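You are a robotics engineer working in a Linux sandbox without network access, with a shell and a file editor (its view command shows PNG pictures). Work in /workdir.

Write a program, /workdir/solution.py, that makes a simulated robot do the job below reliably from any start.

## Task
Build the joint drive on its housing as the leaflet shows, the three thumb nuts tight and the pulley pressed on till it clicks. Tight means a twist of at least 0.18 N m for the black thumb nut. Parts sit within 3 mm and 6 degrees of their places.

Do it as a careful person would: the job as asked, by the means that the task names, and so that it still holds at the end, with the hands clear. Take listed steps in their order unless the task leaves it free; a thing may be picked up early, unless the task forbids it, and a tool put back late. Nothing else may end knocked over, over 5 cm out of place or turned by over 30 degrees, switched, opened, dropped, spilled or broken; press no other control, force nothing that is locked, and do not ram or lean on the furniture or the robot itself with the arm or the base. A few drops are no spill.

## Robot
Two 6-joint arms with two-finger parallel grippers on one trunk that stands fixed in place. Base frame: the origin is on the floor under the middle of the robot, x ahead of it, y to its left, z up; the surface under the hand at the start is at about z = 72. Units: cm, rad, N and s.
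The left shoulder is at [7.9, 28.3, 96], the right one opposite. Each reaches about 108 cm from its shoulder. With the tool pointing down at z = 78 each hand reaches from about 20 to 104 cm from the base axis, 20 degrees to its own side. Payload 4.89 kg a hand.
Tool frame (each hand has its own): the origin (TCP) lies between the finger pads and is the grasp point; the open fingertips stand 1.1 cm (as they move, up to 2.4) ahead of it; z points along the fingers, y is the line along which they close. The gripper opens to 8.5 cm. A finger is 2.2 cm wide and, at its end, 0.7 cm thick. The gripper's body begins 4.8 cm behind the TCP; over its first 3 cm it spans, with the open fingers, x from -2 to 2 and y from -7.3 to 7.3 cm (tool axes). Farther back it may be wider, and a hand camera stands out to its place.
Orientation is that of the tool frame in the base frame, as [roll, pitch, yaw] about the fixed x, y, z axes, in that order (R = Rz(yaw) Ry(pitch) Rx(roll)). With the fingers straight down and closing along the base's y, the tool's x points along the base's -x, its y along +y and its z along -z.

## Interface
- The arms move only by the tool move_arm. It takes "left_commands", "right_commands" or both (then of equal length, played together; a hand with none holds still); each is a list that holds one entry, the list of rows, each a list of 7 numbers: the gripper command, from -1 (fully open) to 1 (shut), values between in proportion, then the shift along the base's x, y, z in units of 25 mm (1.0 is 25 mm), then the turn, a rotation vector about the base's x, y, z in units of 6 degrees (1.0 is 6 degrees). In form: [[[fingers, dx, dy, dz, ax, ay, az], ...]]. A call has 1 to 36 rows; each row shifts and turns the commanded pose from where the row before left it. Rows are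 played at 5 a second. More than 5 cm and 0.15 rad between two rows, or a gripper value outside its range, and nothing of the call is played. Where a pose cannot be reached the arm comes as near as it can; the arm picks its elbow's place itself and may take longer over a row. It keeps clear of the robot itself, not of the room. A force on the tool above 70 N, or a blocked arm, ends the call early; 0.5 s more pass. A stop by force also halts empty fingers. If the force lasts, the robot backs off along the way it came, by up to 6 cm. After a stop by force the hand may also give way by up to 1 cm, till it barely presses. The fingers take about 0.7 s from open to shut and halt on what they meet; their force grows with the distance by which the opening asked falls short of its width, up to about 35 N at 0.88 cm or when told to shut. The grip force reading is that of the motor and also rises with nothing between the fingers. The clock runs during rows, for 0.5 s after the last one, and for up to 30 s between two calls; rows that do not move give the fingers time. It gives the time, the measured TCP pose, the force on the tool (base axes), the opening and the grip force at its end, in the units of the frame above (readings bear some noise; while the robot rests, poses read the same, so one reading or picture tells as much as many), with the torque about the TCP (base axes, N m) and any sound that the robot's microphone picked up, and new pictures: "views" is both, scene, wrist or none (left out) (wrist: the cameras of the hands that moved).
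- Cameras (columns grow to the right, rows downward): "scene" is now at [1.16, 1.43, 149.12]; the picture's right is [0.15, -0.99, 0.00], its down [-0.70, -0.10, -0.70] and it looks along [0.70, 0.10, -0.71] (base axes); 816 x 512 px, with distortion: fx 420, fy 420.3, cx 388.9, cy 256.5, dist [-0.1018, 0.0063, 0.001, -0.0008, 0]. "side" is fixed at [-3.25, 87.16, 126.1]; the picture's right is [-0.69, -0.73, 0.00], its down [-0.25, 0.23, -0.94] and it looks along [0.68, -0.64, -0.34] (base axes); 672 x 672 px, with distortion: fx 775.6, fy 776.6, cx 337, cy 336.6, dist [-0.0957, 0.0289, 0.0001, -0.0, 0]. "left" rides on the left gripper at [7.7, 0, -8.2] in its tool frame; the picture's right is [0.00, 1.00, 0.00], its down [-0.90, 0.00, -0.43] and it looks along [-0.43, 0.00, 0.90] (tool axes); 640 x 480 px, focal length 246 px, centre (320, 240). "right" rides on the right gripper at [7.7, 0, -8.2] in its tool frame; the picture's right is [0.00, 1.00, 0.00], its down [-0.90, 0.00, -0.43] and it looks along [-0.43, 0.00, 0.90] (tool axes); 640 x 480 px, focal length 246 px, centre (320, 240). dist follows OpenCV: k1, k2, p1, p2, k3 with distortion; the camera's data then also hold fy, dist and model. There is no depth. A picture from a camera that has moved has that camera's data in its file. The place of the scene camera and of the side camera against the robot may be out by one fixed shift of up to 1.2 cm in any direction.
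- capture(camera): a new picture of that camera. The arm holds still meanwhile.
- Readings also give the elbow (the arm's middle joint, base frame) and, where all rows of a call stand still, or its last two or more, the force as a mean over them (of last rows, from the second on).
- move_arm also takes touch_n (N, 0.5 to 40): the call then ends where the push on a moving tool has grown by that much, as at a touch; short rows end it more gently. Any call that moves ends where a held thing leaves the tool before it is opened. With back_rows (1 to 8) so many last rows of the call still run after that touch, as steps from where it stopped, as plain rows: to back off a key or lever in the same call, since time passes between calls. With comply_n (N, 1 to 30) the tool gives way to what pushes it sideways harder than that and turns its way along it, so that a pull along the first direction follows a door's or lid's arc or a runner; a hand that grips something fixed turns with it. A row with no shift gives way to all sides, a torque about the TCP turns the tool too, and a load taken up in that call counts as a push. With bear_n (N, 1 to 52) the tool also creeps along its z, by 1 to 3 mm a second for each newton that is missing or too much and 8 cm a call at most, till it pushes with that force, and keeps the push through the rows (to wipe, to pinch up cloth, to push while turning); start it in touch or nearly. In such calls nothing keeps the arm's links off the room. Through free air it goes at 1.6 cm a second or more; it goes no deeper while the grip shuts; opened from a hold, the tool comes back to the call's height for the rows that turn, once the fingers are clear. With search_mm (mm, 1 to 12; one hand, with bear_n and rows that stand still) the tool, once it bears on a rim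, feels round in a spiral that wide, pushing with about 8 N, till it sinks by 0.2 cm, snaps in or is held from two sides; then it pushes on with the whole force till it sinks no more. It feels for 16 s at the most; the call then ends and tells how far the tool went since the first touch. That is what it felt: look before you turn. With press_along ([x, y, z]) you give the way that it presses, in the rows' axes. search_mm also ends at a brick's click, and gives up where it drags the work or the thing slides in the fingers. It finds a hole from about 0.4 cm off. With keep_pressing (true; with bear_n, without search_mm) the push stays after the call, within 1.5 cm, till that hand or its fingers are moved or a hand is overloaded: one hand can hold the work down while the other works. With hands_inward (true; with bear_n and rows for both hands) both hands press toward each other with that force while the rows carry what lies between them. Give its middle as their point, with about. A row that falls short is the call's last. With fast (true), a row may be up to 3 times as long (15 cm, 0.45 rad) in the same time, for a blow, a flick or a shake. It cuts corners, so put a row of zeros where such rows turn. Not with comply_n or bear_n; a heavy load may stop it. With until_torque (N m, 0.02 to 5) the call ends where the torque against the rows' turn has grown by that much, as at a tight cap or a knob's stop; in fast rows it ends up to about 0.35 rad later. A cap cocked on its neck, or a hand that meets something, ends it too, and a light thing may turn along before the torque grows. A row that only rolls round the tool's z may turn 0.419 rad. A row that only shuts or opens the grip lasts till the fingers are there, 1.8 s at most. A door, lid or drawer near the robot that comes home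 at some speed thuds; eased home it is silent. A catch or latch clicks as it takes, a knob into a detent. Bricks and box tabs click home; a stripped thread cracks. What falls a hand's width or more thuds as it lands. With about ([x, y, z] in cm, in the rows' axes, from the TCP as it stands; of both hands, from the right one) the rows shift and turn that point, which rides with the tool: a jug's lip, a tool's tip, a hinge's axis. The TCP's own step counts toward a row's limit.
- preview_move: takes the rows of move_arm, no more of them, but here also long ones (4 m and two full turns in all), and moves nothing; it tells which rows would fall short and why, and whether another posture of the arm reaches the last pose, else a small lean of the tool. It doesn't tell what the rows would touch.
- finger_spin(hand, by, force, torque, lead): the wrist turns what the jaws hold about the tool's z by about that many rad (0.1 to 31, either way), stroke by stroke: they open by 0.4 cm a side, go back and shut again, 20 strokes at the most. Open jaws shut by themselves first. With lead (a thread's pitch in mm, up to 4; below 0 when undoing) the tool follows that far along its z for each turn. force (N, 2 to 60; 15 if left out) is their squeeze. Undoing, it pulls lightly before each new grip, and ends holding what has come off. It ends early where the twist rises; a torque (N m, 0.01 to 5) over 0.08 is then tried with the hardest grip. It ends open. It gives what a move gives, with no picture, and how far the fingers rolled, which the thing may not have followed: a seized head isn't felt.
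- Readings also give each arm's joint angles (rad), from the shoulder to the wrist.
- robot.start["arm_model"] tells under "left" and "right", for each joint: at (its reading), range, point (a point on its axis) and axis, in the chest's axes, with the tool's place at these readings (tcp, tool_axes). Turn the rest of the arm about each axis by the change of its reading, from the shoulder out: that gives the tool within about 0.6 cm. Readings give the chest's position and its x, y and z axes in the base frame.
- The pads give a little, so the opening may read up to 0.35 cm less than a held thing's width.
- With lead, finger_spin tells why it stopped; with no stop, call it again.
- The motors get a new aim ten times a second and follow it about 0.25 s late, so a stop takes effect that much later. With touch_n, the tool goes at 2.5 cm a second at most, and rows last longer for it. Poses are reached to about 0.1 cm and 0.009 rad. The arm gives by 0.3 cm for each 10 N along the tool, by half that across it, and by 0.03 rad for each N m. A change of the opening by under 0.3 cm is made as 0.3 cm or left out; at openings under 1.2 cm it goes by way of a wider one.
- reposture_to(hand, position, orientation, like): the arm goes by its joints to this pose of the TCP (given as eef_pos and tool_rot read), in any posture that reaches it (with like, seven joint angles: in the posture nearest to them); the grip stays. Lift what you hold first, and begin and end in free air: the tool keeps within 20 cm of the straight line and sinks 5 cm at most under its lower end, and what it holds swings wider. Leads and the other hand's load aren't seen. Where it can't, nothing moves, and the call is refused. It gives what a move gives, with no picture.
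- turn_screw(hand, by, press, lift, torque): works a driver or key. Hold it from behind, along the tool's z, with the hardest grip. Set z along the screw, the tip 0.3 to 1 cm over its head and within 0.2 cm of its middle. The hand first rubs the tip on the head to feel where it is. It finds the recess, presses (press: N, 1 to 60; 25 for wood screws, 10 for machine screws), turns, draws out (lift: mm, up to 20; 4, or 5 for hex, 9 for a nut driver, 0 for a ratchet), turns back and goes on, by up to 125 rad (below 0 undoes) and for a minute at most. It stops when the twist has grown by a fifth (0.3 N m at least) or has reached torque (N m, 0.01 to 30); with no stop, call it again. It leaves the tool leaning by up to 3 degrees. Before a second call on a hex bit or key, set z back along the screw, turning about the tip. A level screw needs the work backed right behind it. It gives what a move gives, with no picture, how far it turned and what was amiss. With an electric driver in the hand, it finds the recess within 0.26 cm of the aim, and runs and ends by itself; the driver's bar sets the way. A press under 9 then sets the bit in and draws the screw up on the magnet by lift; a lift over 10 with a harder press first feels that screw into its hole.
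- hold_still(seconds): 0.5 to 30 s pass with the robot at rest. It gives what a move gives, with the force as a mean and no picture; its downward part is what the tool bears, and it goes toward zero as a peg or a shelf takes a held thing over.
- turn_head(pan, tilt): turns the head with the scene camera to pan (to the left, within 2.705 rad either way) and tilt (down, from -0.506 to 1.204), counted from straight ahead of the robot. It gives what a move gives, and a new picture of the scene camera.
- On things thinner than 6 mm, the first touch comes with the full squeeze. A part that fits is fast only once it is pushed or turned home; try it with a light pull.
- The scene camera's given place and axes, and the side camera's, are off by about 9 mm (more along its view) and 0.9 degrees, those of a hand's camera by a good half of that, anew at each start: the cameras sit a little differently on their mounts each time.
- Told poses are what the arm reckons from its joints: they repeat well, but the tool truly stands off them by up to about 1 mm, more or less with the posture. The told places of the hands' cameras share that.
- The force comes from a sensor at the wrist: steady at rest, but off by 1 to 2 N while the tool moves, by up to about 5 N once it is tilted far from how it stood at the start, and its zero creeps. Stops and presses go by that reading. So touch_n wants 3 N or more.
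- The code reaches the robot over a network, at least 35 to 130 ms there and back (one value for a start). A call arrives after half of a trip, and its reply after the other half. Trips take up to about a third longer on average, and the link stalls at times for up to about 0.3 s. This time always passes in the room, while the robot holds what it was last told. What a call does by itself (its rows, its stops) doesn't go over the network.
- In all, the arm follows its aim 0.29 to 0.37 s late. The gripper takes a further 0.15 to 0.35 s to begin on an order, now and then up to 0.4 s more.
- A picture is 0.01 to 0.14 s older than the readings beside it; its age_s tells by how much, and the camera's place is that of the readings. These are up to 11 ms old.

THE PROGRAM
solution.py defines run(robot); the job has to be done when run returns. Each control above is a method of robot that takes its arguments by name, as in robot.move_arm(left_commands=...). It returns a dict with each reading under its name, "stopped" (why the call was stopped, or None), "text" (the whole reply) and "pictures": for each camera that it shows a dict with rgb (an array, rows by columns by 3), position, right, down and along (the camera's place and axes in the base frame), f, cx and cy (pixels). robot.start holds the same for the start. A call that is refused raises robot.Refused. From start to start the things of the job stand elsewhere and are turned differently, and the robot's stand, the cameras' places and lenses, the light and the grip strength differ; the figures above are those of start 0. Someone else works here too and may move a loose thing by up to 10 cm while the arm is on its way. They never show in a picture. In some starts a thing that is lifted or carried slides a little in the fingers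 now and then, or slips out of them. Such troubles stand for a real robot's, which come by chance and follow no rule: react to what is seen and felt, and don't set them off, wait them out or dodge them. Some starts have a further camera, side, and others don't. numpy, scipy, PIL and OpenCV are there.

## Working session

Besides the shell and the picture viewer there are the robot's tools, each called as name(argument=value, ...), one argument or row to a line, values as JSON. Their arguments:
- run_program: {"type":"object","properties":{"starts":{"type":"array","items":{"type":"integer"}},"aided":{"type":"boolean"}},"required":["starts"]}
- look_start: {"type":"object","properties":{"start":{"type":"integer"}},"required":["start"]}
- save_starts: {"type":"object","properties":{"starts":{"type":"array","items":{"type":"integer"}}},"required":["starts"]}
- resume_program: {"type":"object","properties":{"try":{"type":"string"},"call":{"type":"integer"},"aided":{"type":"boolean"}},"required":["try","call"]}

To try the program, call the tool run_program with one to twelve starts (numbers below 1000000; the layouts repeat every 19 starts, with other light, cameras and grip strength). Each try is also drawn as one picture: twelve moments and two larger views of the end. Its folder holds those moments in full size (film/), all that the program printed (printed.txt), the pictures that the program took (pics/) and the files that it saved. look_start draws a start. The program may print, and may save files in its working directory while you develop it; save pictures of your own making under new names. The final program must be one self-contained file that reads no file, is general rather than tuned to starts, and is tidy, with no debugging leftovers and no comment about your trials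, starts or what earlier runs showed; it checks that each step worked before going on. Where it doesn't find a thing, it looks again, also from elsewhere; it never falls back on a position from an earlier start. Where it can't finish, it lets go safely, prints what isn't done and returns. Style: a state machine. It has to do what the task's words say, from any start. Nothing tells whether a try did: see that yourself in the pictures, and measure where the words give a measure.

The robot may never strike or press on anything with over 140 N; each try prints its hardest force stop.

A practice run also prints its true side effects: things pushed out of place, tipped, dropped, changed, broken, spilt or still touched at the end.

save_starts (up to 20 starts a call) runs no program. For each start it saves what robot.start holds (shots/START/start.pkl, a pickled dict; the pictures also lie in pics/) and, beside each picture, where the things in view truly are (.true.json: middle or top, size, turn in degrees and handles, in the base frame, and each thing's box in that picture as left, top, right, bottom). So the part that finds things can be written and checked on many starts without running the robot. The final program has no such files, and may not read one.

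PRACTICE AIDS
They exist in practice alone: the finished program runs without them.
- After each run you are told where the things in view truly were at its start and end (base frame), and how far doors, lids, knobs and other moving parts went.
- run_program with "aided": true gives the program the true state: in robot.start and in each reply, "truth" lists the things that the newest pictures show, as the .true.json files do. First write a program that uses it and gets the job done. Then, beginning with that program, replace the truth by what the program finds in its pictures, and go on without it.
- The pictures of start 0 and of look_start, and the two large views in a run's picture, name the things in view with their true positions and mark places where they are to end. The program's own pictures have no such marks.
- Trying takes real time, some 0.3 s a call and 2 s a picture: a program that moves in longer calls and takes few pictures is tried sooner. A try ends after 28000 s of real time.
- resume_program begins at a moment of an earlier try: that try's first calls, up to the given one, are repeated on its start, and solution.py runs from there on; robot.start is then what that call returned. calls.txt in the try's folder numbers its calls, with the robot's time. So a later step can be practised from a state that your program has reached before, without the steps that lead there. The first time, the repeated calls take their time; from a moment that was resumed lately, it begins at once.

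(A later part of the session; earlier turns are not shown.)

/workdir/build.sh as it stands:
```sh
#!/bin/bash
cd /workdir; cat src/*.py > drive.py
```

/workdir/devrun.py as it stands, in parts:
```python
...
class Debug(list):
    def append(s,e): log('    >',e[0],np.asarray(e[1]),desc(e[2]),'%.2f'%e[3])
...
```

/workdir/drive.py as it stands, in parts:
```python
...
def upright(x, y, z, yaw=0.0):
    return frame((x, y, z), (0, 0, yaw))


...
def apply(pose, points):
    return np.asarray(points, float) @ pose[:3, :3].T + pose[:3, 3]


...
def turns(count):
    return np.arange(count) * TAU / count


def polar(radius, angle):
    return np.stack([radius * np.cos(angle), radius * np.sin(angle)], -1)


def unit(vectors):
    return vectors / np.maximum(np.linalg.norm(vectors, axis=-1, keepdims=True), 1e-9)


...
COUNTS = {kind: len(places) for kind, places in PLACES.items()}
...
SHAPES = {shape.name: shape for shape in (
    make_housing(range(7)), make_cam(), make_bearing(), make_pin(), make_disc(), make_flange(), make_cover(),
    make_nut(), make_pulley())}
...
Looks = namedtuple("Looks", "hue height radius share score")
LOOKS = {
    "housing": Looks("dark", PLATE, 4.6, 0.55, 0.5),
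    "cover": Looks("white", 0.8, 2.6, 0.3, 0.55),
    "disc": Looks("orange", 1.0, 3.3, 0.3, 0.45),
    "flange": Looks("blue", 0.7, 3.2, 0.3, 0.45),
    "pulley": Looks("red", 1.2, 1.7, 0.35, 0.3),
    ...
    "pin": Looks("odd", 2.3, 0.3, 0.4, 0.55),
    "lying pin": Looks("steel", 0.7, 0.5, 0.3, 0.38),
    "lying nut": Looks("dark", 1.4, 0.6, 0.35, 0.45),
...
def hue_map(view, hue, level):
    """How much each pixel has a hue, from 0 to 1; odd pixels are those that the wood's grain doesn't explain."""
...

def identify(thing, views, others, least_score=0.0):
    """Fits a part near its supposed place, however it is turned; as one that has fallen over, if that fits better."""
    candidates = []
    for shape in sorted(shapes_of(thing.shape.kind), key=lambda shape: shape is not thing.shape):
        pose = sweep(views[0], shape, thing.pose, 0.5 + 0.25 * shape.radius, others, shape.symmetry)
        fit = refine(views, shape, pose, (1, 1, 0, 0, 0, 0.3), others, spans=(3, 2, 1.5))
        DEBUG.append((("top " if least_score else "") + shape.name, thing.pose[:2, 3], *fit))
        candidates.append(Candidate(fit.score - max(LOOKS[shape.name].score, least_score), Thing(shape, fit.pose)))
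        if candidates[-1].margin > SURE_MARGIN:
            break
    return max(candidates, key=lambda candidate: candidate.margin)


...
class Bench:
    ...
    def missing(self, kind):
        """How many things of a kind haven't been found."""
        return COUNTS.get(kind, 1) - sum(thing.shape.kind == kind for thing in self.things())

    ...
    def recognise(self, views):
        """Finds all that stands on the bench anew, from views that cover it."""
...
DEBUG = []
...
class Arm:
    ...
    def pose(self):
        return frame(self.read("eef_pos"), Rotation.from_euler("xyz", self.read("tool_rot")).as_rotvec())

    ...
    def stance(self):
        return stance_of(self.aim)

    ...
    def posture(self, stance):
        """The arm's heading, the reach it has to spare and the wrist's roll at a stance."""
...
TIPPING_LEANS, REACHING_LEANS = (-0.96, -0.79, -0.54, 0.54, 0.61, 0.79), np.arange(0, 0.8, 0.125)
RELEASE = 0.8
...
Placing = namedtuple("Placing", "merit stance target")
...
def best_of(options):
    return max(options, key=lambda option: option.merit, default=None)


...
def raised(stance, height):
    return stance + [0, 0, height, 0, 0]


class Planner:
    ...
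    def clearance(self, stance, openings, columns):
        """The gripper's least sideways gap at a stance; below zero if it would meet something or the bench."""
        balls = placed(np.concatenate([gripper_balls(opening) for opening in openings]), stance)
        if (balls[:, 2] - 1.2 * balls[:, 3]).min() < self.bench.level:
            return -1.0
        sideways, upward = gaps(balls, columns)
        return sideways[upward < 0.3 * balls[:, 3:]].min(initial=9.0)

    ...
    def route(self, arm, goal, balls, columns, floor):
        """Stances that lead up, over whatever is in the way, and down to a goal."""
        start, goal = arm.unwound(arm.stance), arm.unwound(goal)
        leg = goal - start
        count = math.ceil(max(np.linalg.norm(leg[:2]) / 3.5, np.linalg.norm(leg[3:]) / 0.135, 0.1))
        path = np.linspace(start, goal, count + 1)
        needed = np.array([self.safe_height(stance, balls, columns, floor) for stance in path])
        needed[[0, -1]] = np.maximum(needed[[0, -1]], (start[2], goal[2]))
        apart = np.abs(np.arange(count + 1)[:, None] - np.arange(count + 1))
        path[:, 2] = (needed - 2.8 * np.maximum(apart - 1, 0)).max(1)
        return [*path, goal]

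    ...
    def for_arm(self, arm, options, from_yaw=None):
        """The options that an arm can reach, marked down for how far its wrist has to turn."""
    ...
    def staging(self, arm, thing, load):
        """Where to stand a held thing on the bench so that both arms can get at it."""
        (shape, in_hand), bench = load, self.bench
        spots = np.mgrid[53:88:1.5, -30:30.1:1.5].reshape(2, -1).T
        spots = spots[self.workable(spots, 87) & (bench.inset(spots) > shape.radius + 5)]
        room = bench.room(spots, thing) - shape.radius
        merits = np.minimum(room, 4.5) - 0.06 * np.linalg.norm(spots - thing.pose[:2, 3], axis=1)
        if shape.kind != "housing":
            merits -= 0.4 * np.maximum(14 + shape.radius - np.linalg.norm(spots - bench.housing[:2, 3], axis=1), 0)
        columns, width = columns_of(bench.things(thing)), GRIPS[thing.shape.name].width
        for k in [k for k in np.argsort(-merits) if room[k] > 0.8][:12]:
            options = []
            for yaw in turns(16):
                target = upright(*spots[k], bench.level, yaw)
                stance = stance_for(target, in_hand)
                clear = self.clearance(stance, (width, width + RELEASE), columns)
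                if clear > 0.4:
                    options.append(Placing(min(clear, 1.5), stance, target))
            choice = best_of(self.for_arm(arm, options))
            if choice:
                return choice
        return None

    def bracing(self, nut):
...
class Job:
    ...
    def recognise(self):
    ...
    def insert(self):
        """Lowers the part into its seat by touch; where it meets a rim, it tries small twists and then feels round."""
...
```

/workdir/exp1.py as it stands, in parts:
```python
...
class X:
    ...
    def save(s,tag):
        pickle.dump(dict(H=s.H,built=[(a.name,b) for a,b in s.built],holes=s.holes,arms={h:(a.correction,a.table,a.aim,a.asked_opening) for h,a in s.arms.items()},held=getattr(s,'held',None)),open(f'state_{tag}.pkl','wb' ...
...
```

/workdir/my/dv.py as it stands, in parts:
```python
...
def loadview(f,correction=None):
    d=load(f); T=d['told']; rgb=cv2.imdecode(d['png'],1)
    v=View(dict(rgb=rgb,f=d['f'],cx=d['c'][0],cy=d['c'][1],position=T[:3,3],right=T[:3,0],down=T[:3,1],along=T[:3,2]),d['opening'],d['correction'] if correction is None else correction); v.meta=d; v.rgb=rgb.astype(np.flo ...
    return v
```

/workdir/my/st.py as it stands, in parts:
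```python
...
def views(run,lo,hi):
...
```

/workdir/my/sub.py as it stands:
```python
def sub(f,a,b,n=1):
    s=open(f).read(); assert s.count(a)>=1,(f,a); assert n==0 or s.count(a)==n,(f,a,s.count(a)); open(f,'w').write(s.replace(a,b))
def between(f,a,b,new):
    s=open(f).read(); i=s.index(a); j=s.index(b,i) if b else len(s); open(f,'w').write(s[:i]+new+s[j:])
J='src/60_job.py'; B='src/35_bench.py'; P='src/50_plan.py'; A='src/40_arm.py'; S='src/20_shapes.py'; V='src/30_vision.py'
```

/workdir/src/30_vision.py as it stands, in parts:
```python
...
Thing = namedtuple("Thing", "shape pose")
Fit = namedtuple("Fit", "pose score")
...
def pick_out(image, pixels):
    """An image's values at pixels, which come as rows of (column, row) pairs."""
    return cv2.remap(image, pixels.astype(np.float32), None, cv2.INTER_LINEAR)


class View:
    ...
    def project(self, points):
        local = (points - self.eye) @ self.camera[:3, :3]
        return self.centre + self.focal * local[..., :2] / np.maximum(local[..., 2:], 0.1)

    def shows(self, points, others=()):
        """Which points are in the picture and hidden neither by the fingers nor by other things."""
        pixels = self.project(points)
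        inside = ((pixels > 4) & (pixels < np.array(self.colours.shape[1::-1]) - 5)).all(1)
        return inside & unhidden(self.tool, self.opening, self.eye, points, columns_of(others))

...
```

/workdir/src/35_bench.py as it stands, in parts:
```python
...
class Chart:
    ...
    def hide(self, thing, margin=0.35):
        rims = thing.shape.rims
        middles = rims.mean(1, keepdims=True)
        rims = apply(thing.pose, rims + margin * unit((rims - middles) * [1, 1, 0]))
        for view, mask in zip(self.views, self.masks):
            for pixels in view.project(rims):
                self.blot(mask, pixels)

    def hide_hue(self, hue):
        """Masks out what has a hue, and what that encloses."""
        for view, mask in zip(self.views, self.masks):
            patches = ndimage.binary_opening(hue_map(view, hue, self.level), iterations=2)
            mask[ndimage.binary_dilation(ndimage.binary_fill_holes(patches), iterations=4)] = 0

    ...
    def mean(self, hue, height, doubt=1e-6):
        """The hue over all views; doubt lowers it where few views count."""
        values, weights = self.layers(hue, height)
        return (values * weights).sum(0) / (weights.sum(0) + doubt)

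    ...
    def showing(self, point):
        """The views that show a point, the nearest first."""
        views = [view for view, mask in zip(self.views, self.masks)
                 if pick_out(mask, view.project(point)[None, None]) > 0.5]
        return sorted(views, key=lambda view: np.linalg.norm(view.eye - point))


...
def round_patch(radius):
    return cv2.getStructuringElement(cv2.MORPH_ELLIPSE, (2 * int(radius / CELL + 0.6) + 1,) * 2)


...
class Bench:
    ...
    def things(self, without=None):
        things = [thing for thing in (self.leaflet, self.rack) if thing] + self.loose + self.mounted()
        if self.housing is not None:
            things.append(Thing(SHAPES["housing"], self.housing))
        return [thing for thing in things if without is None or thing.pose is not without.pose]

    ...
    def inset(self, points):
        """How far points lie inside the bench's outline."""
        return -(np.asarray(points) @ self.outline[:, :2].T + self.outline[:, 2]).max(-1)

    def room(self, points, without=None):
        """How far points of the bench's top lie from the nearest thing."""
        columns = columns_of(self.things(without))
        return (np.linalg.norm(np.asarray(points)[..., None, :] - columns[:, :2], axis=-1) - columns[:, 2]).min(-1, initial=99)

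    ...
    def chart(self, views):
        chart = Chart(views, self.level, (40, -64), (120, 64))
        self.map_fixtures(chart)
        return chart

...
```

```bash
cd /workdir && cat > my/e6.py <<'E'
import sys; sys.path.insert(0,'my')
from sub import *
sub(P,'''        """Stances that lead up, over whatever is in the way, and down to a goal."""''','''        """Stances that lead up, over whatever is in the way, and down to a goal, all within the arm's reach."""''')
sub(P,'''        needed = np.array([self.safe_height''','''        for stance in path[1:-1]:
            stance[:2] += unit(arm.base[:2] - stance[:2]) * max(0.0, 0.5 - arm.posture(raised(stance, 6))[1])
        needed = np.array([self.safe_height''')
sub(P,'''                clear = self.clearance(stance, (width, width + RELEASE), columns)
                if clear > 0.4:
                    options.append(Placing(min(clear, 1.5), stance, target))
            choice = best_of(self.for_arm(arm, options))
            if choice:
                return choice
        return None
''','''                clear = self.clearance(raised(stance, 0.2), (width, width + RELEASE), columns)
                if clear > 0.4:
                    options.append(Placing(min(clear, 1.5), stance, target))
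            for choice in sorted(self.for_arm(arm, options), key=lambda choice: -choice.merit):
                if not shape.righted or self.can_right(Thing(shape, choice.target)):
                    return choice
        return None

    def can_right(self, thing):
        grasps = list(self.grasps(thing, TIPPING_LEANS, True))
        return any(next(self.for_arm(arm, grasps), None) for arm in self.arms)
''')
sub(B,'''        DEBUG.append((("top " if''','''        if LOOKS[shape.name].hue == "steel":
            fit = Fit(fit.pose, band_score(views, fit.pose, others))
        DEBUG.append((("top " if''')
sub(B,'''def identify(''','''def band_score(views, pose, others):
    """How much of a lying pin's length is steel grey, less how much of what surrounds it is."""
    along = apply(pose, np.linspace((-0.9, 0, 0.7), (0.9, 0, 0.7), 12))
    around = apply(pose, np.c_[polar(1, turns(24)) * (1.8, 0.9), np.full(24, 0.7)])
    shares = []
    for points in (along, around):
        greys = np.concatenate([pick_out(hue_map(view, "steel", 0), view.project(points)[None])[0, view.shows(points, others)]
                                for view in views])
        shares.append(greys.sum() / (len(greys) + 1))
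    return shares[0] - 2 * shares[1]


def identify(''')
sub(B,'Looks("steel", 0.7, 0.5, 0.3, 0.38)','Looks("steel", 0.7, 0.5, 0.3, 0.45)')
E
python my/e6.py && ./build.sh && cat > my/t6.py <<'E'
from st import *
def surveys(run):
    fs=sorted(glob.glob(f'runs/{run}/*_survey_*.vw')); ns=[int(os.path.basename(f)[:4]) for f in fs]
    for i in range(0,len(ns)-7,8): yield ns[i],ns[i+7]
for run in sys.argv[1:]:
    for lo,hi in surveys(run):
        b,V=views(run,lo,hi); drive.DEBUG.clear(); b.recognise(V)
        T={(t['name'],*np.round(t['centre'][:2])):t for v in V for t in v.meta['truth']}.values()
        L=[t['centre'][:2] for t in T if t['name']=='steel pin' and 45<t['tilt']<135]
        E=[e for e in drive.DEBUG if e[0]=='lying pin']
        true=[round(e[3],2) for e in E if any(np.linalg.norm(e[2][:2,3]-l)<.6 for l in L)]; false=[(round(e[3],2),*e[2][:2,3].round().tolist()) for e in E if e[3]>.2 and all(np.linalg.norm(e[2][:2,3]-l)>=.6 for l in L)]
        mis={k:b.missing(k) for k in COUNTS if b.missing(k)}
        lost=[(t['name'][-6:],t['centre'][:2],t['tilt']) for t in T if t['name'] not in('drive housing','leaflet','pin holder','white cover') and t['centre'][2]<77 and min(np.linalg.norm(x.pose[:2,3]-t['centre'][:2]) for x in b.loose)>1.2]
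        if L or mis or false: print(run[-3:],lo,len(L),'true',true,'false',false,mis,lost)
    for f in sorted(glob.glob(f'runs/{run}/*_look_lyingpin.vw')):
        v=loadview(f); d=v.meta; th=[Thing(SHAPES[n],p) for n,p in d['loose']]; me=[t for t in th if t.shape.name=='lying pin']
        for m in me:
            if v.shows(m.pose[None,:3,3])[0]: c=identify(m,[v],[t for t in th if t is not m],.45); print(run[-3:],'  near',c.thing.shape.name,'%.2f'%c.margin)
E
(python my/t6.py 024_start{3,10,11,13} 022_start40 > my/o1.txt 2>&1 & python my/t6.py 024_start{20,23,43,6} > my/o2.txt 2>&1; wait); cat my/o1.txt my/o2.txt | sed 's/np.float..//g'
```

```text
rt3 56 0 true [] false [] {'flange': 1} [('flange', [105.3, -37.5], 0)]
rt3 149 0 true [] false [] {'nut': 1} []
rt3 166 0 true [] false [] {'flange': 1, 'nut': 1} [('flange', [105.3, -37.5], 0)]
rt3 183 0 true [] false [] {'nut': 1} []
rt3 210 1 true [(0.97)] false [] {'nut': 1} []
rt3 227 1 true [(0.97)] false [] {'nut': 1} []
rt3 244 1 true [] false [] {'pin': 1, 'nut': 1} [('el pin', [67.1, 12.8], 90)]
rt3 281 1 true [(0.97)] false [] {'nut': 1} []
rt3 298 1 true [] false [((0.6), 65.0, -9.0)] {'nut': 2} [('el pin', [67.1, 12.8], 90)]
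t10 47 0 true [] false [((0.23), 97.0, -45.0)] {'bearing': 1} [('earing', [97.1, -46.2], 0)]
t10 64 0 true [] false [] {'pulley': 1} []
t10 174 1 true [(0.97)] false [] {'pulley': 1} []
t10 191 1 true [(0.97)] false [] {} []
t10 229 0 true [] false [] {'nut': 1} [('mb nut', [-43.6, -157.9], 90)]
t10 246 0 true [] false [] {'bearing': 1} [('mb nut', [-43.6, -157.9], 90)]
t10 263 0 true [] false [] {'nut': 1, 'pulley': 1} [('mb nut', [-43.6, -157.9], 90)]
t10   near lying pin 0.47
t11 73 0 true [] false [] {'pin': 1} [('el pin', [82.6, 42.0], 0)]
t11 178 1 true [(0.97)] false [] {} []
t11 216 0 true [] false [] {'pin': 1} [('el pin', [82.6, 42.0], 0)]
t11 287 1 true [(0.97)] false [] {} []
t11   near lying pin 0.47
t11   near lying pin 0.47
t13 46 0 true [] false [((0.39), 66.0, 39.0)] {} []
t13 73 0 true [] false [] {'pin': 1} [('el pin', [65.7, 38.8], 0)]
t13 156 1 true [(0.91)] false [] {} []
t13 183 1 true [(0.96)] false [] {'pin': 1} [('el pin', [65.7, 38.8], 0)]
t13 210 1 true [(0.85)] false [] {} []
t13 237 2 true [(0.93), (0.96)] false [] {} []
t13 287 0 true [] false [((0.41), 66.0, 39.0)] {} []
t13   near lying pin 0.47
t13   near lying pin 0.47
t40 129 1 true [(0.96)] false [] {} []
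t40 175 1 true [(0.94)] false [] {} []
t40 192 1 true [(0.86)] false [] {} []
t40   near lying pin 0.47
t20 97 0 true [] false [] {'nut': 1} [('mb nut', [59.3, -44.1], 0)]
t20 168 1 true [(0.95)] false [] {} []
t20 195 1 true [(0.97)] false [] {} []
t20 222 1 true [] false [] {} [('el pin', [74.1, 9.6], 90)]
t20 249 2 true [(0.97), (0.95)] false [] {} []
t20 273 2 true [(0.97), (0.95)] false [] {} []
t20   near lying pin 0.47
t20   near lying pin 0.47
t20   near lying pin 0.47
t20   near lying pin 0.47
t23 149 1 true [(0.97)] false [] {} []
t23   near lying pin 0.47
t43 232 1 true [(0.96)] false [] {} []
t43   near lying pin 0.47
rt6 2 0 true [] false [] {'pin': 1} [('el pin', [82.7, 5.2], 0)]
```

```bash
cd /workdir && sed -i 's/Looks("steel", 0.7, 0.5, 0.3, 0.45)/Looks("steel", 0.7, 0.5, 0.3, 0.6)/' src/35_bench.py && ./build.sh && cat > my/t7.py <<'E'
from st import *
ims=[]
for run,lo,p,name in (('024_start6',2,(82.7,5.2),'pin'),('024_start13',73,(65.7,38.8),'pin'),('024_start11',73,(82.6,42),'pin'),('024_start20',97,(59.3,-44.1),'nut'),('024_start10',47,(97.1,-46.2),'bearing'),('024_start3',244,(67.1,12.8),'lying pin'),('024_start20',222,(74.1,9.6),'lying pin')):
    b,V=views(run,lo,lo+16); drive.DEBUG.clear(); b.recognise(V); L=LOOKS[name]
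    E=[(e[0],round(e[3],2)) for e in drive.DEBUG if np.linalg.norm(e[2][:2,3]-p)<2.5]
    ch=b.chart(V); ch.hide_hue('teal')
    for t in b.things(b.rack): ch.hide(t,1.3 if t is b.leaflet else .35)
    P=np.r_[p,b.level+L.height]; W=ch.showing(P); hue=ch.mean(L.hue,L.height,.3); pt=round_patch(L.radius); s=cv2.filter2D(hue,-1,pt/pt.sum()); near=np.linalg.norm(ch.cells-p,axis=-1)<.6
    print(run,name,'views',len(W),'share %.2f'%s[near].max(),'inset %.1f'%b.inset(p),'room %.1f'%b.room(np.array(p),b.rack),E,'direct',[ '%.2f'%identify(Thing(SHAPES[name],upright(*p,b.level)),W[:3],b.things()).margin] if W else '')
    for v in W[:4]:
        px=v.project(P); half=3*v.focal/np.linalg.norm(v.eye-P); size=160; k=size/2/half; M=np.array([[k,0,size/2-k*px[0]],[0,k,size/2-k*px[1]]])
        ims.append(gam(np.clip(cv2.warpAffine(v.rgb,M,(size,size),flags=cv2.INTER_CUBIC),0,255),.85).copy())
        ims.append(cv2.cvtColor((cv2.warpAffine(hue_map(v,L.hue,b.level),M,(size,size))*255).astype(np.uint8),cv2.COLOR_GRAY2RGB))
    while len(ims)%8: ims.append(ims[0]*0)
Image.fromarray(np.vstack([np.hstack(ims[i:i+8]) for i in range(0,len(ims),8)])).save('my/lp.png')
E
python my/t7.py | sed 's/np.float..//g'
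```

```text
024_start6 pin views 7 share 0.92 inset 27.3 room 2.7 [('pin', 0.38), ('lying pin', (0.06))] direct ['-0.19']
024_start13 pin views 0 share 0.62 inset 10.5 room 14.4 [('pin', 0.47), ('lying pin', (-0.01))] direct 
024_start11 pin views 4 share 0.85 inset 21.8 room 7.8 [('pin', 0.53), ('lying pin', (-0.03))] direct ['0.02']
024_start20 nut views 1 share 0.58 inset 8.9 room 4.7 [] direct ['0.50']
024_start10 bearing views 2 share 0.78 inset 14.2 room 10.9 [('bearing', 0.25), ('lying pin', (0.23)), ('pin', 0.62)] direct ['-0.00']
024_start3 lying pin views 6 share 0.56 inset 7.1 room 3.7 [] direct ['0.37']
024_start20 lying pin views 6 share 0.69 inset 23.7 room 6.4 [('bearing', 0.04)] direct ['0.37']
```

View /workdir/my/lp.png

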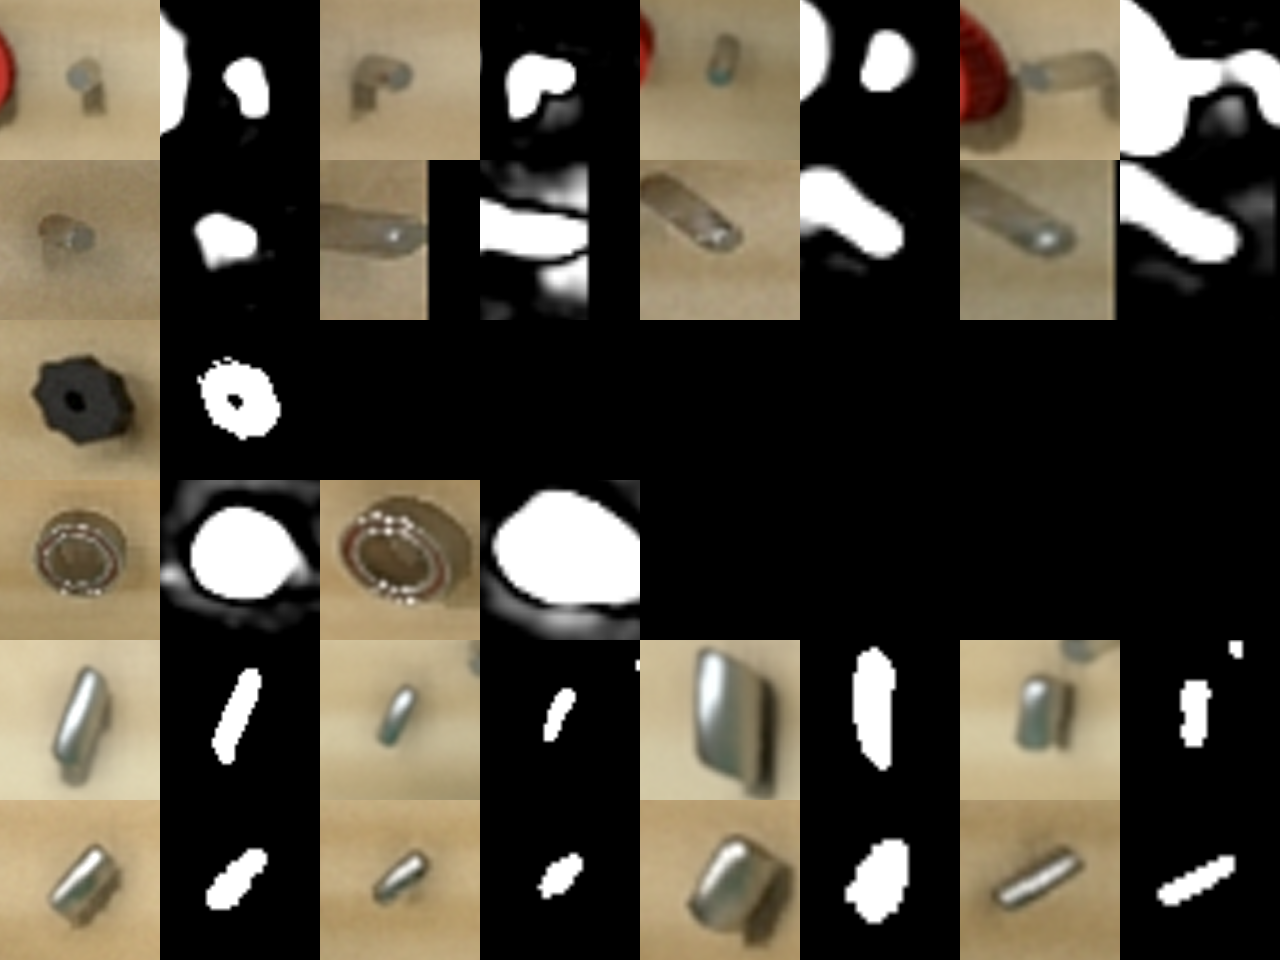

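```bash
cd /workdir; ls; wc -l src/*.py; cat build.sh; cat devrun.py; nproc
```

```text
__pycache__
build.sh
devlib.py
devrun.py
drive.py
drive_old.py
exp1.py
exp2.py
exp3.py
my
pics
runs
shots
solution.py
src
start0
   18 src/00_head.py
  103 src/10_geometry.py
  217 src/20_shapes.py
  188 src/30_vision.py
  322 src/35_bench.py
  127 src/40_arm.py
  273 src/50_plan.py
  495 src/60_job.py
 1743 total
#!/bin/bash
cd /workdir; cat src/*.py > drive.py
"""Development harness: logs every call, keeps the views and the states."""
import pickle, time, sys, math, traceback, numpy as np, cv2
import drive
from drive import *
np.set_printoptions(precision=2,suppress=True,linewidth=220)
LOG=None; MAXCALLS=850; MAXREAL=3900
def log(*a): print(*a,file=LOG,flush=True)
def desc(P): return '%.2f %.2f %.2f y%.1f'%(*P[:3,3],math.degrees(yaw_of(P)))
class Logged:
    def __init__(s,robot):
        s.r=robot; s.start=robot.start; s.Refused=robot.Refused; s.n=0; s.truth=robot.start.get('truth'); s.last=robot.start; s.pic=None; s.t0=time.time()
    def __getattr__(s,name):
        def f(**k):
            if s.n>MAXCALLS or time.time()-s.t0>MAXREAL: raise RuntimeError('dev limit')
            o=getattr(s.r,name)(**k); s.n+=1
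            if o.get('truth'): s.truth=o['truth']
            if name=='capture': s.pic=o['pictures'][k['camera']]
            elif 't' in o:
                s.last=o
                h=k.get('hand') or ('left' if 'left_commands' in k else 'right')
                extra=[l for l in o['text'].split('\n') if not l.startswith(('left_','right_','chest','head','t:','left joints','right joints'))]
                opts={a:b for a,b in k.items() if not a.endswith('_commands') and a!='hand'}
                rows=k.get(h+'_commands')
                log(f"  #{s.n} t{o['t']} {h[0]} n{len(rows[0]) if rows else ''} {opts or ''}",o[h+'_eef_pos'],'yaw %.1f'%((np.degrees(o[h+'_tool_rot'][2])+360)%360-180),'F',o[h+'_contact_force'],'T',o[h+'_ft_torque'][2],'w',o[h+'_opening'],' | '.join(e.replace("the force on the tool changed by as much as was asked; the commanded pose now lies on the row's line, as far along as the tool got",'TOUCH') for e in extra))
            return o
        return f
class Debug(list):
    def append(s,e): log('    >',e[0],np.asarray(e[1]),desc(e[2]),'%.2f'%e[3])
def start(robot,resume=None,state=None):
    global LOG
    LOG=open('log.txt','w'); R=Logged(robot); drive.DEBUG=Debug(); job=Job(R); cur=['start']
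    look=Arm.look
    def mylook(arm):
        v=look(arm); ok,png=cv2.imencode('.jpg' if False else '.png',R.pic['rgb'].astype(np.uint8)); name=job.thing.shape.name.replace(' ','') if job.thing else 'none'
        f=f'{R.n:04d}_{cur[0]}_{name}.vw'
        pickle.dump(dict(png=png,told=v.told,f=v.focal,c=v.centre,opening=v.opening,correction=arm.correction,arm=arm.name,pose=arm.pose,aim=arm.aim,truth=R.truth,in_hand=job.load and job.load.pose,H=job.bench.housing,level=job.bench.level,built=[(a.name,b) for a,b in job.bench.built],loose=[(a.name,b) for a,b in job.bench.loose]),open(f,'wb'))
        log('   ',f,'tool-eef',(inv(arm.pose)@v.tool)[:3,3],'aim-eef',(arm.aim-arm.pose)[:3,3]); return v
    Arm.look=mylook
    def myprint(*a): log('PRINT',*a); 
    drive.print=myprint
    def wrapstate(name):
        fn=getattr(Job,name)
        def g(self):
            cur[0]=name; log(f'== {name} (after call {R.n}) real {time.time()-R.t0:.0f} at {time.strftime("%H:%M")}',job.thing.shape.name if job.thing else '')
            if name in('choose','survey','tighten','carry','set_down'):
                d={k:v for k,v in job.__dict__.items() if k not in('robot','views','planner','arms','arm','plan')}
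                d['_arms']=[(a.correction,a.aim,a.asked_opening) for a in job.arms]; d['_arm']=job.arm and job.arms.index(job.arm); d['_n']=R.n
                pickle.dump(d,open(f'state_{R.n:04d}_{name}.pkl','wb'))
            return fn(self)
        setattr(Job,name,g)
    for name in STATES:
        if hasattr(Job,name): wrapstate(name)
    if resume:
        d=pickle.load(open(resume,'rb'))
        for a,x in zip(job.arms,d.pop('_arms')): a.correction,a.aim,a.asked_opening=x
        k=d.pop('_arm'); job.arm=None if k is None else job.arms[k]; R.n=d.pop('_n'); job.__dict__.update(d); job.planner.bench=job.bench
        first=getattr(job,state or resume.rsplit('_',1)[1][:-4]); sv=job.survey; 
        def once():
            del job.survey; return first
        job.survey=once
    t0=time.time()
    try: job.run()
    except Exception: log(traceback.format_exc()); print(traceback.format_exc()[-900:])
    L=open('log.txt').read().split('\n'); P=[l[6:] for l in L if l.startswith('PRINT')]
    print('t',R.last['t'],'real %.0f'%(time.time()-t0),'calls',R.n,'|',' | '.join(p for p in P if 'mounted' not in p)[-900:])
STATES='survey calibrate recognise choose look pick set_down carry align insert spin press release tighten recover finish give_up inspect'.split()
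2
```

```bash
cd /workdir; cat src/00_head.py src/10_geometry.py src/20_shapes.py
```

```text
"""Builds the joint drive."""
import itertools
import math
from collections import namedtuple

import cv2
import numpy as np
from numpy.linalg import inv
from scipy import ndimage
from scipy.optimize import least_squares
from scipy.spatial import ConvexHull
from scipy.spatial.transform import Rotation
from scipy.stats import theilslopes

TAU = 2 * math.pi
TABLE_GUESS = 72.0


# ---------------------------------------------------------------- geometry

DOWN = np.diag([-1.0, 1.0, -1.0])


def frame(position=(0, 0, 0), turn=(0, 0, 0)):
    """A 4 x 4 pose from a position and a rotation vector."""
    pose = np.eye(4)
    pose[:3, :3] = Rotation.from_rotvec(turn).as_matrix()
    pose[:3, 3] = position
    return pose


def upright(x, y, z, yaw=0.0):
    return frame((x, y, z), (0, 0, yaw))


def turned_by(pose, yaw):
    """A pose turned about the vertical through its origin."""
    return upright(*pose[:3, 3], yaw) @ frame(-pose[:3, 3]) @ pose


def apply(pose, points):
    return np.asarray(points, float) @ pose[:3, :3].T + pose[:3, 3]


def yaw_of(pose):
    return math.atan2(pose[1, 0], pose[0, 0])


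def tilt_of(pose):
    return math.acos(min(1.0, pose[2, 2]))


def wrap(angle, period=TAU):
    return (angle + period / 2) % period - period / 2


def turns(count):
    return np.arange(count) * TAU / count


def polar(radius, angle):
    return np.stack([radius * np.cos(angle), radius * np.sin(angle)], -1)


def unit(vectors):
    return vectors / np.maximum(np.linalg.norm(vectors, axis=-1, keepdims=True), 1e-9)


def tool_frame(stance):
    """The tool's pose for a stance (x, y, z, yaw, lean); a lean points the fingers away from the camera."""
    x, y, z, yaw, lean = stance
    pose = upright(x, y, z, yaw) @ frame(turn=(0, -lean, 0))
    pose[:3, :3] = pose[:3, :3] @ DOWN
    return pose


def stance_of(pose):
    yaw = math.atan2(-pose[0, 1], pose[1, 1])
    lean = math.atan2(pose[:2, 2] @ polar(1, yaw), -pose[2, 2])
    return np.array([*pose[:3, 3], yaw, lean])


def tip_reach(opening):
    """How far the fingertips stand ahead of the TCP at an opening."""
    return math.sqrt(5.75 ** 2 - (opening / 2 - 0.56) ** 2) - 3.35


def hits_columns(columns, eye, points, near, far, grow=0.0):
    """Whether the lines eye + t (point - eye), near < t < far, meet upright columns (x, y, r, low, high)."""
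    if len(columns) == 0:
        return np.zeros(len(points), bool)
    way = (points - eye)[:, None, :]
    rise = np.where(np.abs(way[..., 2]) < 1e-6, 1e-6, way[..., 2])
    t_low, t_high = (columns[:, 3] - grow - eye[2]) / rise, (columns[:, 4] + grow - eye[2]) / rise
    first, last = np.maximum(np.minimum(t_low, t_high), near), np.minimum(np.maximum(t_low, t_high), far)
    offset = columns[:, :2] - eye[:2]
    nearest = (offset * way[..., :2]).sum(-1) / np.maximum((way[..., :2] ** 2).sum(-1), 1e-9)
    miss = np.clip(nearest, first, np.maximum(first, last))[..., None] * way[..., :2] - offset
    return ((first < last) & ((miss ** 2).sum(-1) < (columns[:, 2] + grow) ** 2)).any(1)


def hits_boxes(boxes, eye, points):
    """Whether the lines from the eye to the points pass through boxes (least corner, greatest corner)."""
    way = (points - eye)[:, None, :]
    way = np.where(np.abs(way) < 1e-6, 1e-6, way)
    one, other = (boxes[:, 0] - eye) / way, (boxes[:, 1] - eye) / way
    first, last = np.minimum(one, other).max(-1), np.maximum(one, other).min(-1)
    return (np.maximum(first, 0) < np.minimum(last, 1)).any(1)


def finger_boxes(opening):
    """Boxes round the two fingers and the gripper's body, in the tool frame."""
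    half, tip = opening / 2, tip_reach(opening)
    side = [((-1.15, half, tip - 3.9), (1.15, half + 0.8, tip + 0.05)),
            ((-1.0, half + 0.5, tip - 3.9), (1.0, half + 1.5, tip - 1.6)),
            ((-2.0, half - 0.3, tip - 6.0), (2.0, half + 3.2, tip - 3.7)),
            ((-2.0, 0.0, -8.0), (2.0, 5.9 + 0.35 * half, -3.6))]
    mirrored = [((a[0], -b[1], a[2]), (b[0], -a[1], b[2])) for a, b in side]
    return np.array(side + mirrored)


# ---------------------------------------------------------------- the parts

PLATE = 5.5
PIN_RING = 4.0
POST_RING = 5.7
SHOULDER = 7.8
STUD_TOP = 9.2
THROW = 0.3
PEG_RING = 2.3
PIN_ANGLES = turns(7)
POST_ANGLES = TAU / 4 + turns(3)
PEG_ANGLES = TAU / 12 + turns(6)

# The parts in the leaflet's order, and the places of their feet on the housing. A nut's is where its thread starts.
PLACES = {
    "cam": [np.array([THROW, 0, PLATE])],
    "bearing": [np.array([THROW, 0, PLATE])],
    "pin": [np.r_[hole, 4.7] for hole in polar(PIN_RING, PIN_ANGLES)],
    "disc": [np.array([THROW, 0, PLATE])],
    "flange": [np.array([0, 0, 6.5])],
    "cover": [np.array([0, 0, SHOULDER])],
    "nut": [np.r_[stud, 9.0] for stud in polar(POST_RING, POST_ANGLES)],
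    "pulley": [np.array([0, 0, 9.5])],
}
COUNTS = {kind: len(places) for kind, places in PLACES.items()}
NUT_SEAT, NUT_PITCH = 8.35, 0.1

# How a part's colour differs from what lies beside it, as (lighter, redder, bluer). ANY leaves that open.
ANY = (0, 0, 0)
DARK, LIGHT = (-0.6, 0, 0), (1.0, 0, 0)
ORANGE, RED, BLUE = (0, 0.6, -0.5), (0, 1.0, -0.1), (0, -0.2, 0.6)
BRASS, STEEL = (0.3, 0, -1.0), (0, -0.5, 1.5)


class Wall:
    """An upright wall round a closed outline. Without height it is a mark or a hole's rim on a flat face."""

    def __init__(self, outline, low, high, tint, hollow=False, axis=None):
        ahead = unit(np.roll(outline, -1, 0) - np.roll(outline, 1, 0))
        self.outline, self.low, self.high, self.tint, self.axis = outline, low, high, tint, axis
        self.outward = ahead[:, ::-1] * ([-1, 1] if hollow else [1, -1])

    def samples(self, eye):
        """Points of the wall's silhouette, with the way along it and the way out of the part."""
        facing = ((eye[:2] - self.outline) * self.outward).sum(1) > 0
        lower, upper = facing == (eye[2] > self.low), facing == (eye[2] < self.high)
        chosen = np.r_[np.flatnonzero(lower), np.flatnonzero(upper)]
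        points = np.c_[self.outline[chosen], np.repeat([self.low, self.high], [lower.sum(), upper.sum()])]
        outward = np.c_[self.outward[chosen], np.zeros(len(points))]
        along = np.cross(outward, [0, 0, 1])
        if self.axis is not None and self.high - self.low > 0.7:
            centre, radius = self.axis
            offset = eye[:2] - centre
            distance = np.linalg.norm(offset)
            if distance > 3 * radius:
                heights = np.arange(self.low + 0.15, self.high - 0.1, 0.2)
                angles = math.atan2(offset[1], offset[0]) + np.array([-1, 1]) * math.acos(radius / distance)
                flank = np.repeat(polar(1, angles), len(heights), 0)
                points = np.r_[points, np.c_[centre + radius * flank, np.tile(heights, 2)]]
                outward = np.r_[outward, np.c_[flank, np.zeros(len(flank))]]
                along = np.r_[along, np.tile([0, 0, 1], (len(flank), 1))]
        return points, along, outward


def round_wall(centre, radius, low, high, tint, hollow=False):
    outline = np.asarray(centre) + polar(radius, turns(int(14 + 20 * radius)))
    return Wall(outline, low, high, tint, hollow, None if hollow else (np.asarray(centre), radius))


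def rim(centre, radius, height, tint):
    return round_wall(centre, radius, height, height, tint, hollow=True)


class Shape:
    """A kind of thing: the walls that pictures show of it, and columns (x, y, r, low, high) that fill it.

    A part that has fallen over is a shape of its own. Tipped back, it becomes the righted shape, whose possible poses
    in its own frame are its stands.
    """

    def __init__(self, name, walls, columns, symmetry=TAU, righted=None, stand=None):
        self.name, self.walls, self.columns, self.symmetry = name, walls, np.array(columns, float), symmetry
        self.kind, self.righted = righted.kind if righted else name, righted
        self.stands = [upright(0, 0, 0, yaw) @ stand for yaw in turns(round(TAU / symmetry))] if righted else []
        self.radius = (np.hypot(*self.columns[:, :2].T) + self.columns[:, 2]).max()
        self.height = self.columns[:, 4].max()
        x, y, radius, low, high = self.columns.T[:, :, None, None]
        ring = polar(1, turns(12)).T
        self.rims = np.stack(np.broadcast_arrays(x + radius * ring[0], y + radius * ring[1],
                                                 np.concatenate([low, high], 1)), -1).reshape(-1, 24, 3)

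    def edges(self, eye):
        """The edges seen from a point in the shape's frame: points, along, outward and tint of each sample."""
        parts = [wall.samples(eye) for wall in self.walls]
        points, along, outward = (np.concatenate(field) for field in zip(*parts))
        counts = [len(part[0]) for part in parts]
        tints = np.repeat([wall.tint for wall in self.walls], counts, 0)
        flat = np.repeat([wall.low == wall.high for wall in self.walls], counts)
        lifted = points + np.where(flat[:, None], 0.05 * unit(eye - points), 0.1 * outward)
        hidden = hits_columns(self.columns, eye, lifted, 0, 1)
        hidden |= ~flat & hits_columns(self.columns, eye, lifted, 1, 9)
        return points[~hidden], along[~hidden], outward[~hidden], tints[~hidden]


class Toppled(Shape):
    """A part that rests tipped about its y, with the point at a height on its axis over the origin."""

    def __init__(self, name, part, tilt, height, righted, symmetry=TAU):
        self.part, self.inner = part, frame(turn=(0, tilt, 0)) @ frame((0, 0, -height))
        self.inner[2, 3] -= apply(self.inner, part.rims)[..., 2].min()
        columns = [(*face.mean(0)[:2], 0.85 * rims[:, 1].max(), rims[:, 2].min(), rims[:, 2].max())
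                   for rims in apply(self.inner, part.rims) for face in np.split(rims, 2)]
        stand = self.inner @ inv(righted.inner) if isinstance(righted, Toppled) else self.inner
        super().__init__(name, [], columns, symmetry, righted, stand)

    def edges(self, eye):
        points, along, outward, tints = self.part.edges(apply(inv(self.inner), eye))
        turn = self.inner[:3, :3].T
        return apply(self.inner, points), along @ turn, outward @ turn, tints


def make_housing(open_holes, covered=False):
    posts = polar(POST_RING, POST_ANGLES)
    stack = [(0.76, 0.04, 3.5), (0.87, 3.5, PLATE), (0.675, PLATE, SHOULDER)]
    walls = [round_wall((0, 0), 5.085, 4.3, PLATE, DARK)]
    walls += [round_wall(post, *piece, DARK) for post in posts for piece in stack]
    walls += [rim(polar(PIN_RING, PIN_ANGLES[k]), 0.5, PLATE, LIGHT) for k in open_holes]
    columns = [(0, 0, 5.1, 4.3, PLATE), (0, 0, 2.8, 0.6, 4.3), (0, 0, 0.35, PLATE, PLATE + 1.7)]
    columns += [(*post, *piece) for post in posts for piece in stack + [(0.3, SHOULDER, STUD_TOP)]]
    if covered:
        cover = make_cover(SHOULDER)
        walls, columns = walls + cover.walls, columns + list(cover.columns)
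    return Shape("housing", walls, columns)


def make_cam():
    keyhole = polar(0.41, turns(28))
    keyhole[:, 0] = np.minimum(keyhole[:, 0], 0.29) - THROW
    walls = [round_wall((0, 0), 0.96, 0.08, 0.95, BRASS), Wall(keyhole, 0.95, 0.95, LIGHT, hollow=True)]
    return Shape("cam", walls, [(0, 0, 0.96, 0, 0.95)])


def make_bearing():
    walls = [round_wall((0, 0), 1.4, 1.0, 1.0, RED), rim((0, 0), 1.2, 1.0, RED)]
    return Shape("bearing", walls, [(0, 0, 1.6, 0, 1.0)], 0)


def make_pin():
    return Shape("pin", [round_wall((0, 0), 0.39, 2.4, 2.4, ANY)], [(0, 0, 0.5, 0, 2.2), (0, 0, 0.39, 2.2, 2.4)], 0)


def make_lying_pin(pin):
    """The pin's flanks mirror the wood, so what shows of it is a grey band along its top."""
    corners = np.array([(1.1, -0.28), (1.1, 0.28), (-1.1, 0.28), (-1.1, -0.28)])
    band = np.concatenate([np.linspace(a, b, count, endpoint=False)
                           for a, b, count in zip(corners, np.roll(corners, -1, 0), (4, 12, 4, 12))])
    return Shape("lying pin", [Wall(band, 0.7, 0.7, STEEL)], [(x, 0, 0.5, 0, 0.7) for x in (-0.7, 0, 0.7)],
                 TAU / 2, pin, frame((-1.2, 0, 0.5), (0, TAU / 4, 0)))


def make_disc():
    angles = turns(120)
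    outline = polar(3.48 - 0.29 * np.cos(6 * angles) - 0.035 * np.cos(12 * angles), angles)
    columns = [(0, 0, 3.1, 0, 1.0)] + [(*lobe, 1.1, 0, 1.0) for lobe in polar(2.6, PEG_ANGLES)]
    columns += [(*peg, 0.4, 1.0, 2.2) for peg in polar(PEG_RING, PEG_ANGLES)]
    return Shape("disc", [Wall(outline, 0, 1.0, ORANGE), rim((0, 0), 1.62, 1.0, ANY)], columns, TAU / 6)


def make_flange():
    walls = [round_wall((0, 0), 3.4, 0, 0.7, BLUE)]
    walls += [rim(hole, 0.73, 0.7, BLUE) for hole in polar(PEG_RING, PEG_ANGLES)]
    return Shape("flange", walls, [(0, 0, 3.4, 0, 0.7), (0, 0, 1.2, 0.7, 3.0), (0, 0, 0.6, 3.0, 4.2)], TAU / 6)


def make_cover(foot=0.0):
    flank = np.linspace((2.12, -1.1), (POST_RING, -0.89), 16, endpoint=False)
    end = (POST_RING, 0) + polar(0.89, np.linspace(-TAU / 4, TAU / 4, 13))
    arm = np.r_[flank, end, flank[::-1] * (1, -1), polar(2.39, np.radians(np.linspace(36, 84, 9)))]
    outline = np.concatenate([arm @ upright(0, 0, 0, angle)[:2, :2].T for angle in POST_ANGLES])
    face, boss = foot + 0.6, foot + 1.76
    walls = [Wall(outline, foot, face, ANY), rim((0, 0), 1.23, boss, ANY)]
    walls += [rim(hole, 0.34, face, LIGHT) for hole in polar(POST_RING, POST_ANGLES)]
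    columns = [(0, 0, 2.35, foot, face), (0, 0, 1.9, face, boss)]
    columns += [(*polar(out, angle), 0.87, foot, face) for angle in POST_ANGLES for out in np.linspace(2.7, POST_RING, 5)]
    return Shape("cover", walls, columns, TAU / 3)


def make_nut():
    angles = turns(64)
    walls = [Wall(polar(1.21 + 0.073 * np.cos(8 * angles), angles), 0.95, 2.0, DARK), rim((0, 0), 0.34, 2.0, LIGHT)]
    return Shape("nut", walls, [(0, 0, 1.19, 0.95, 2.0), (0, 0, 0.7, 0, 0.95)], TAU / 8)


def make_toppled_nuts(nut):
    angles = turns(64)
    knob = Wall(polar(1.21 - 0.073 * np.cos(8 * angles), angles), 0.95, 2.0, DARK, axis=(np.zeros(2), 1.22))
    neck = [round_wall((0, 0), 0.72, 0.05, 0.95, BRASS), round_wall((0, 0), 0.7, 0, 0, BRASS)]
    part = Shape("nut", [knob, *neck], nut.columns)
    lying = Toppled("lying nut", part, TAU / 4, 1.45, nut)
    return lying, Toppled("leaning nut", part, 1.07, 1.45, nut), Toppled("upturned nut", part, TAU / 2, 0, lying, TAU / 8)


def make_pulley():
    walls = [round_wall((0, 0), 1.79, 0.07, 1.59, RED), rim((0, 0), 0.62, 1.59, RED)]
    return Shape("pulley", walls, [(0, 0, 1.79, 0, 1.59)], 0)


SHAPES = {shape.name: shape for shape in (
    make_housing(range(7)), make_cam(), make_bearing(), make_pin(), make_disc(), make_flange(), make_cover(),
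    make_nut(), make_pulley())}
SHAPES.update({shape.name: shape for shape in (make_lying_pin(SHAPES["pin"]), *make_toppled_nuts(SHAPES["nut"]))})


def shapes_of(kind):
    return [shape for shape in SHAPES.values() if shape.kind == kind]
```

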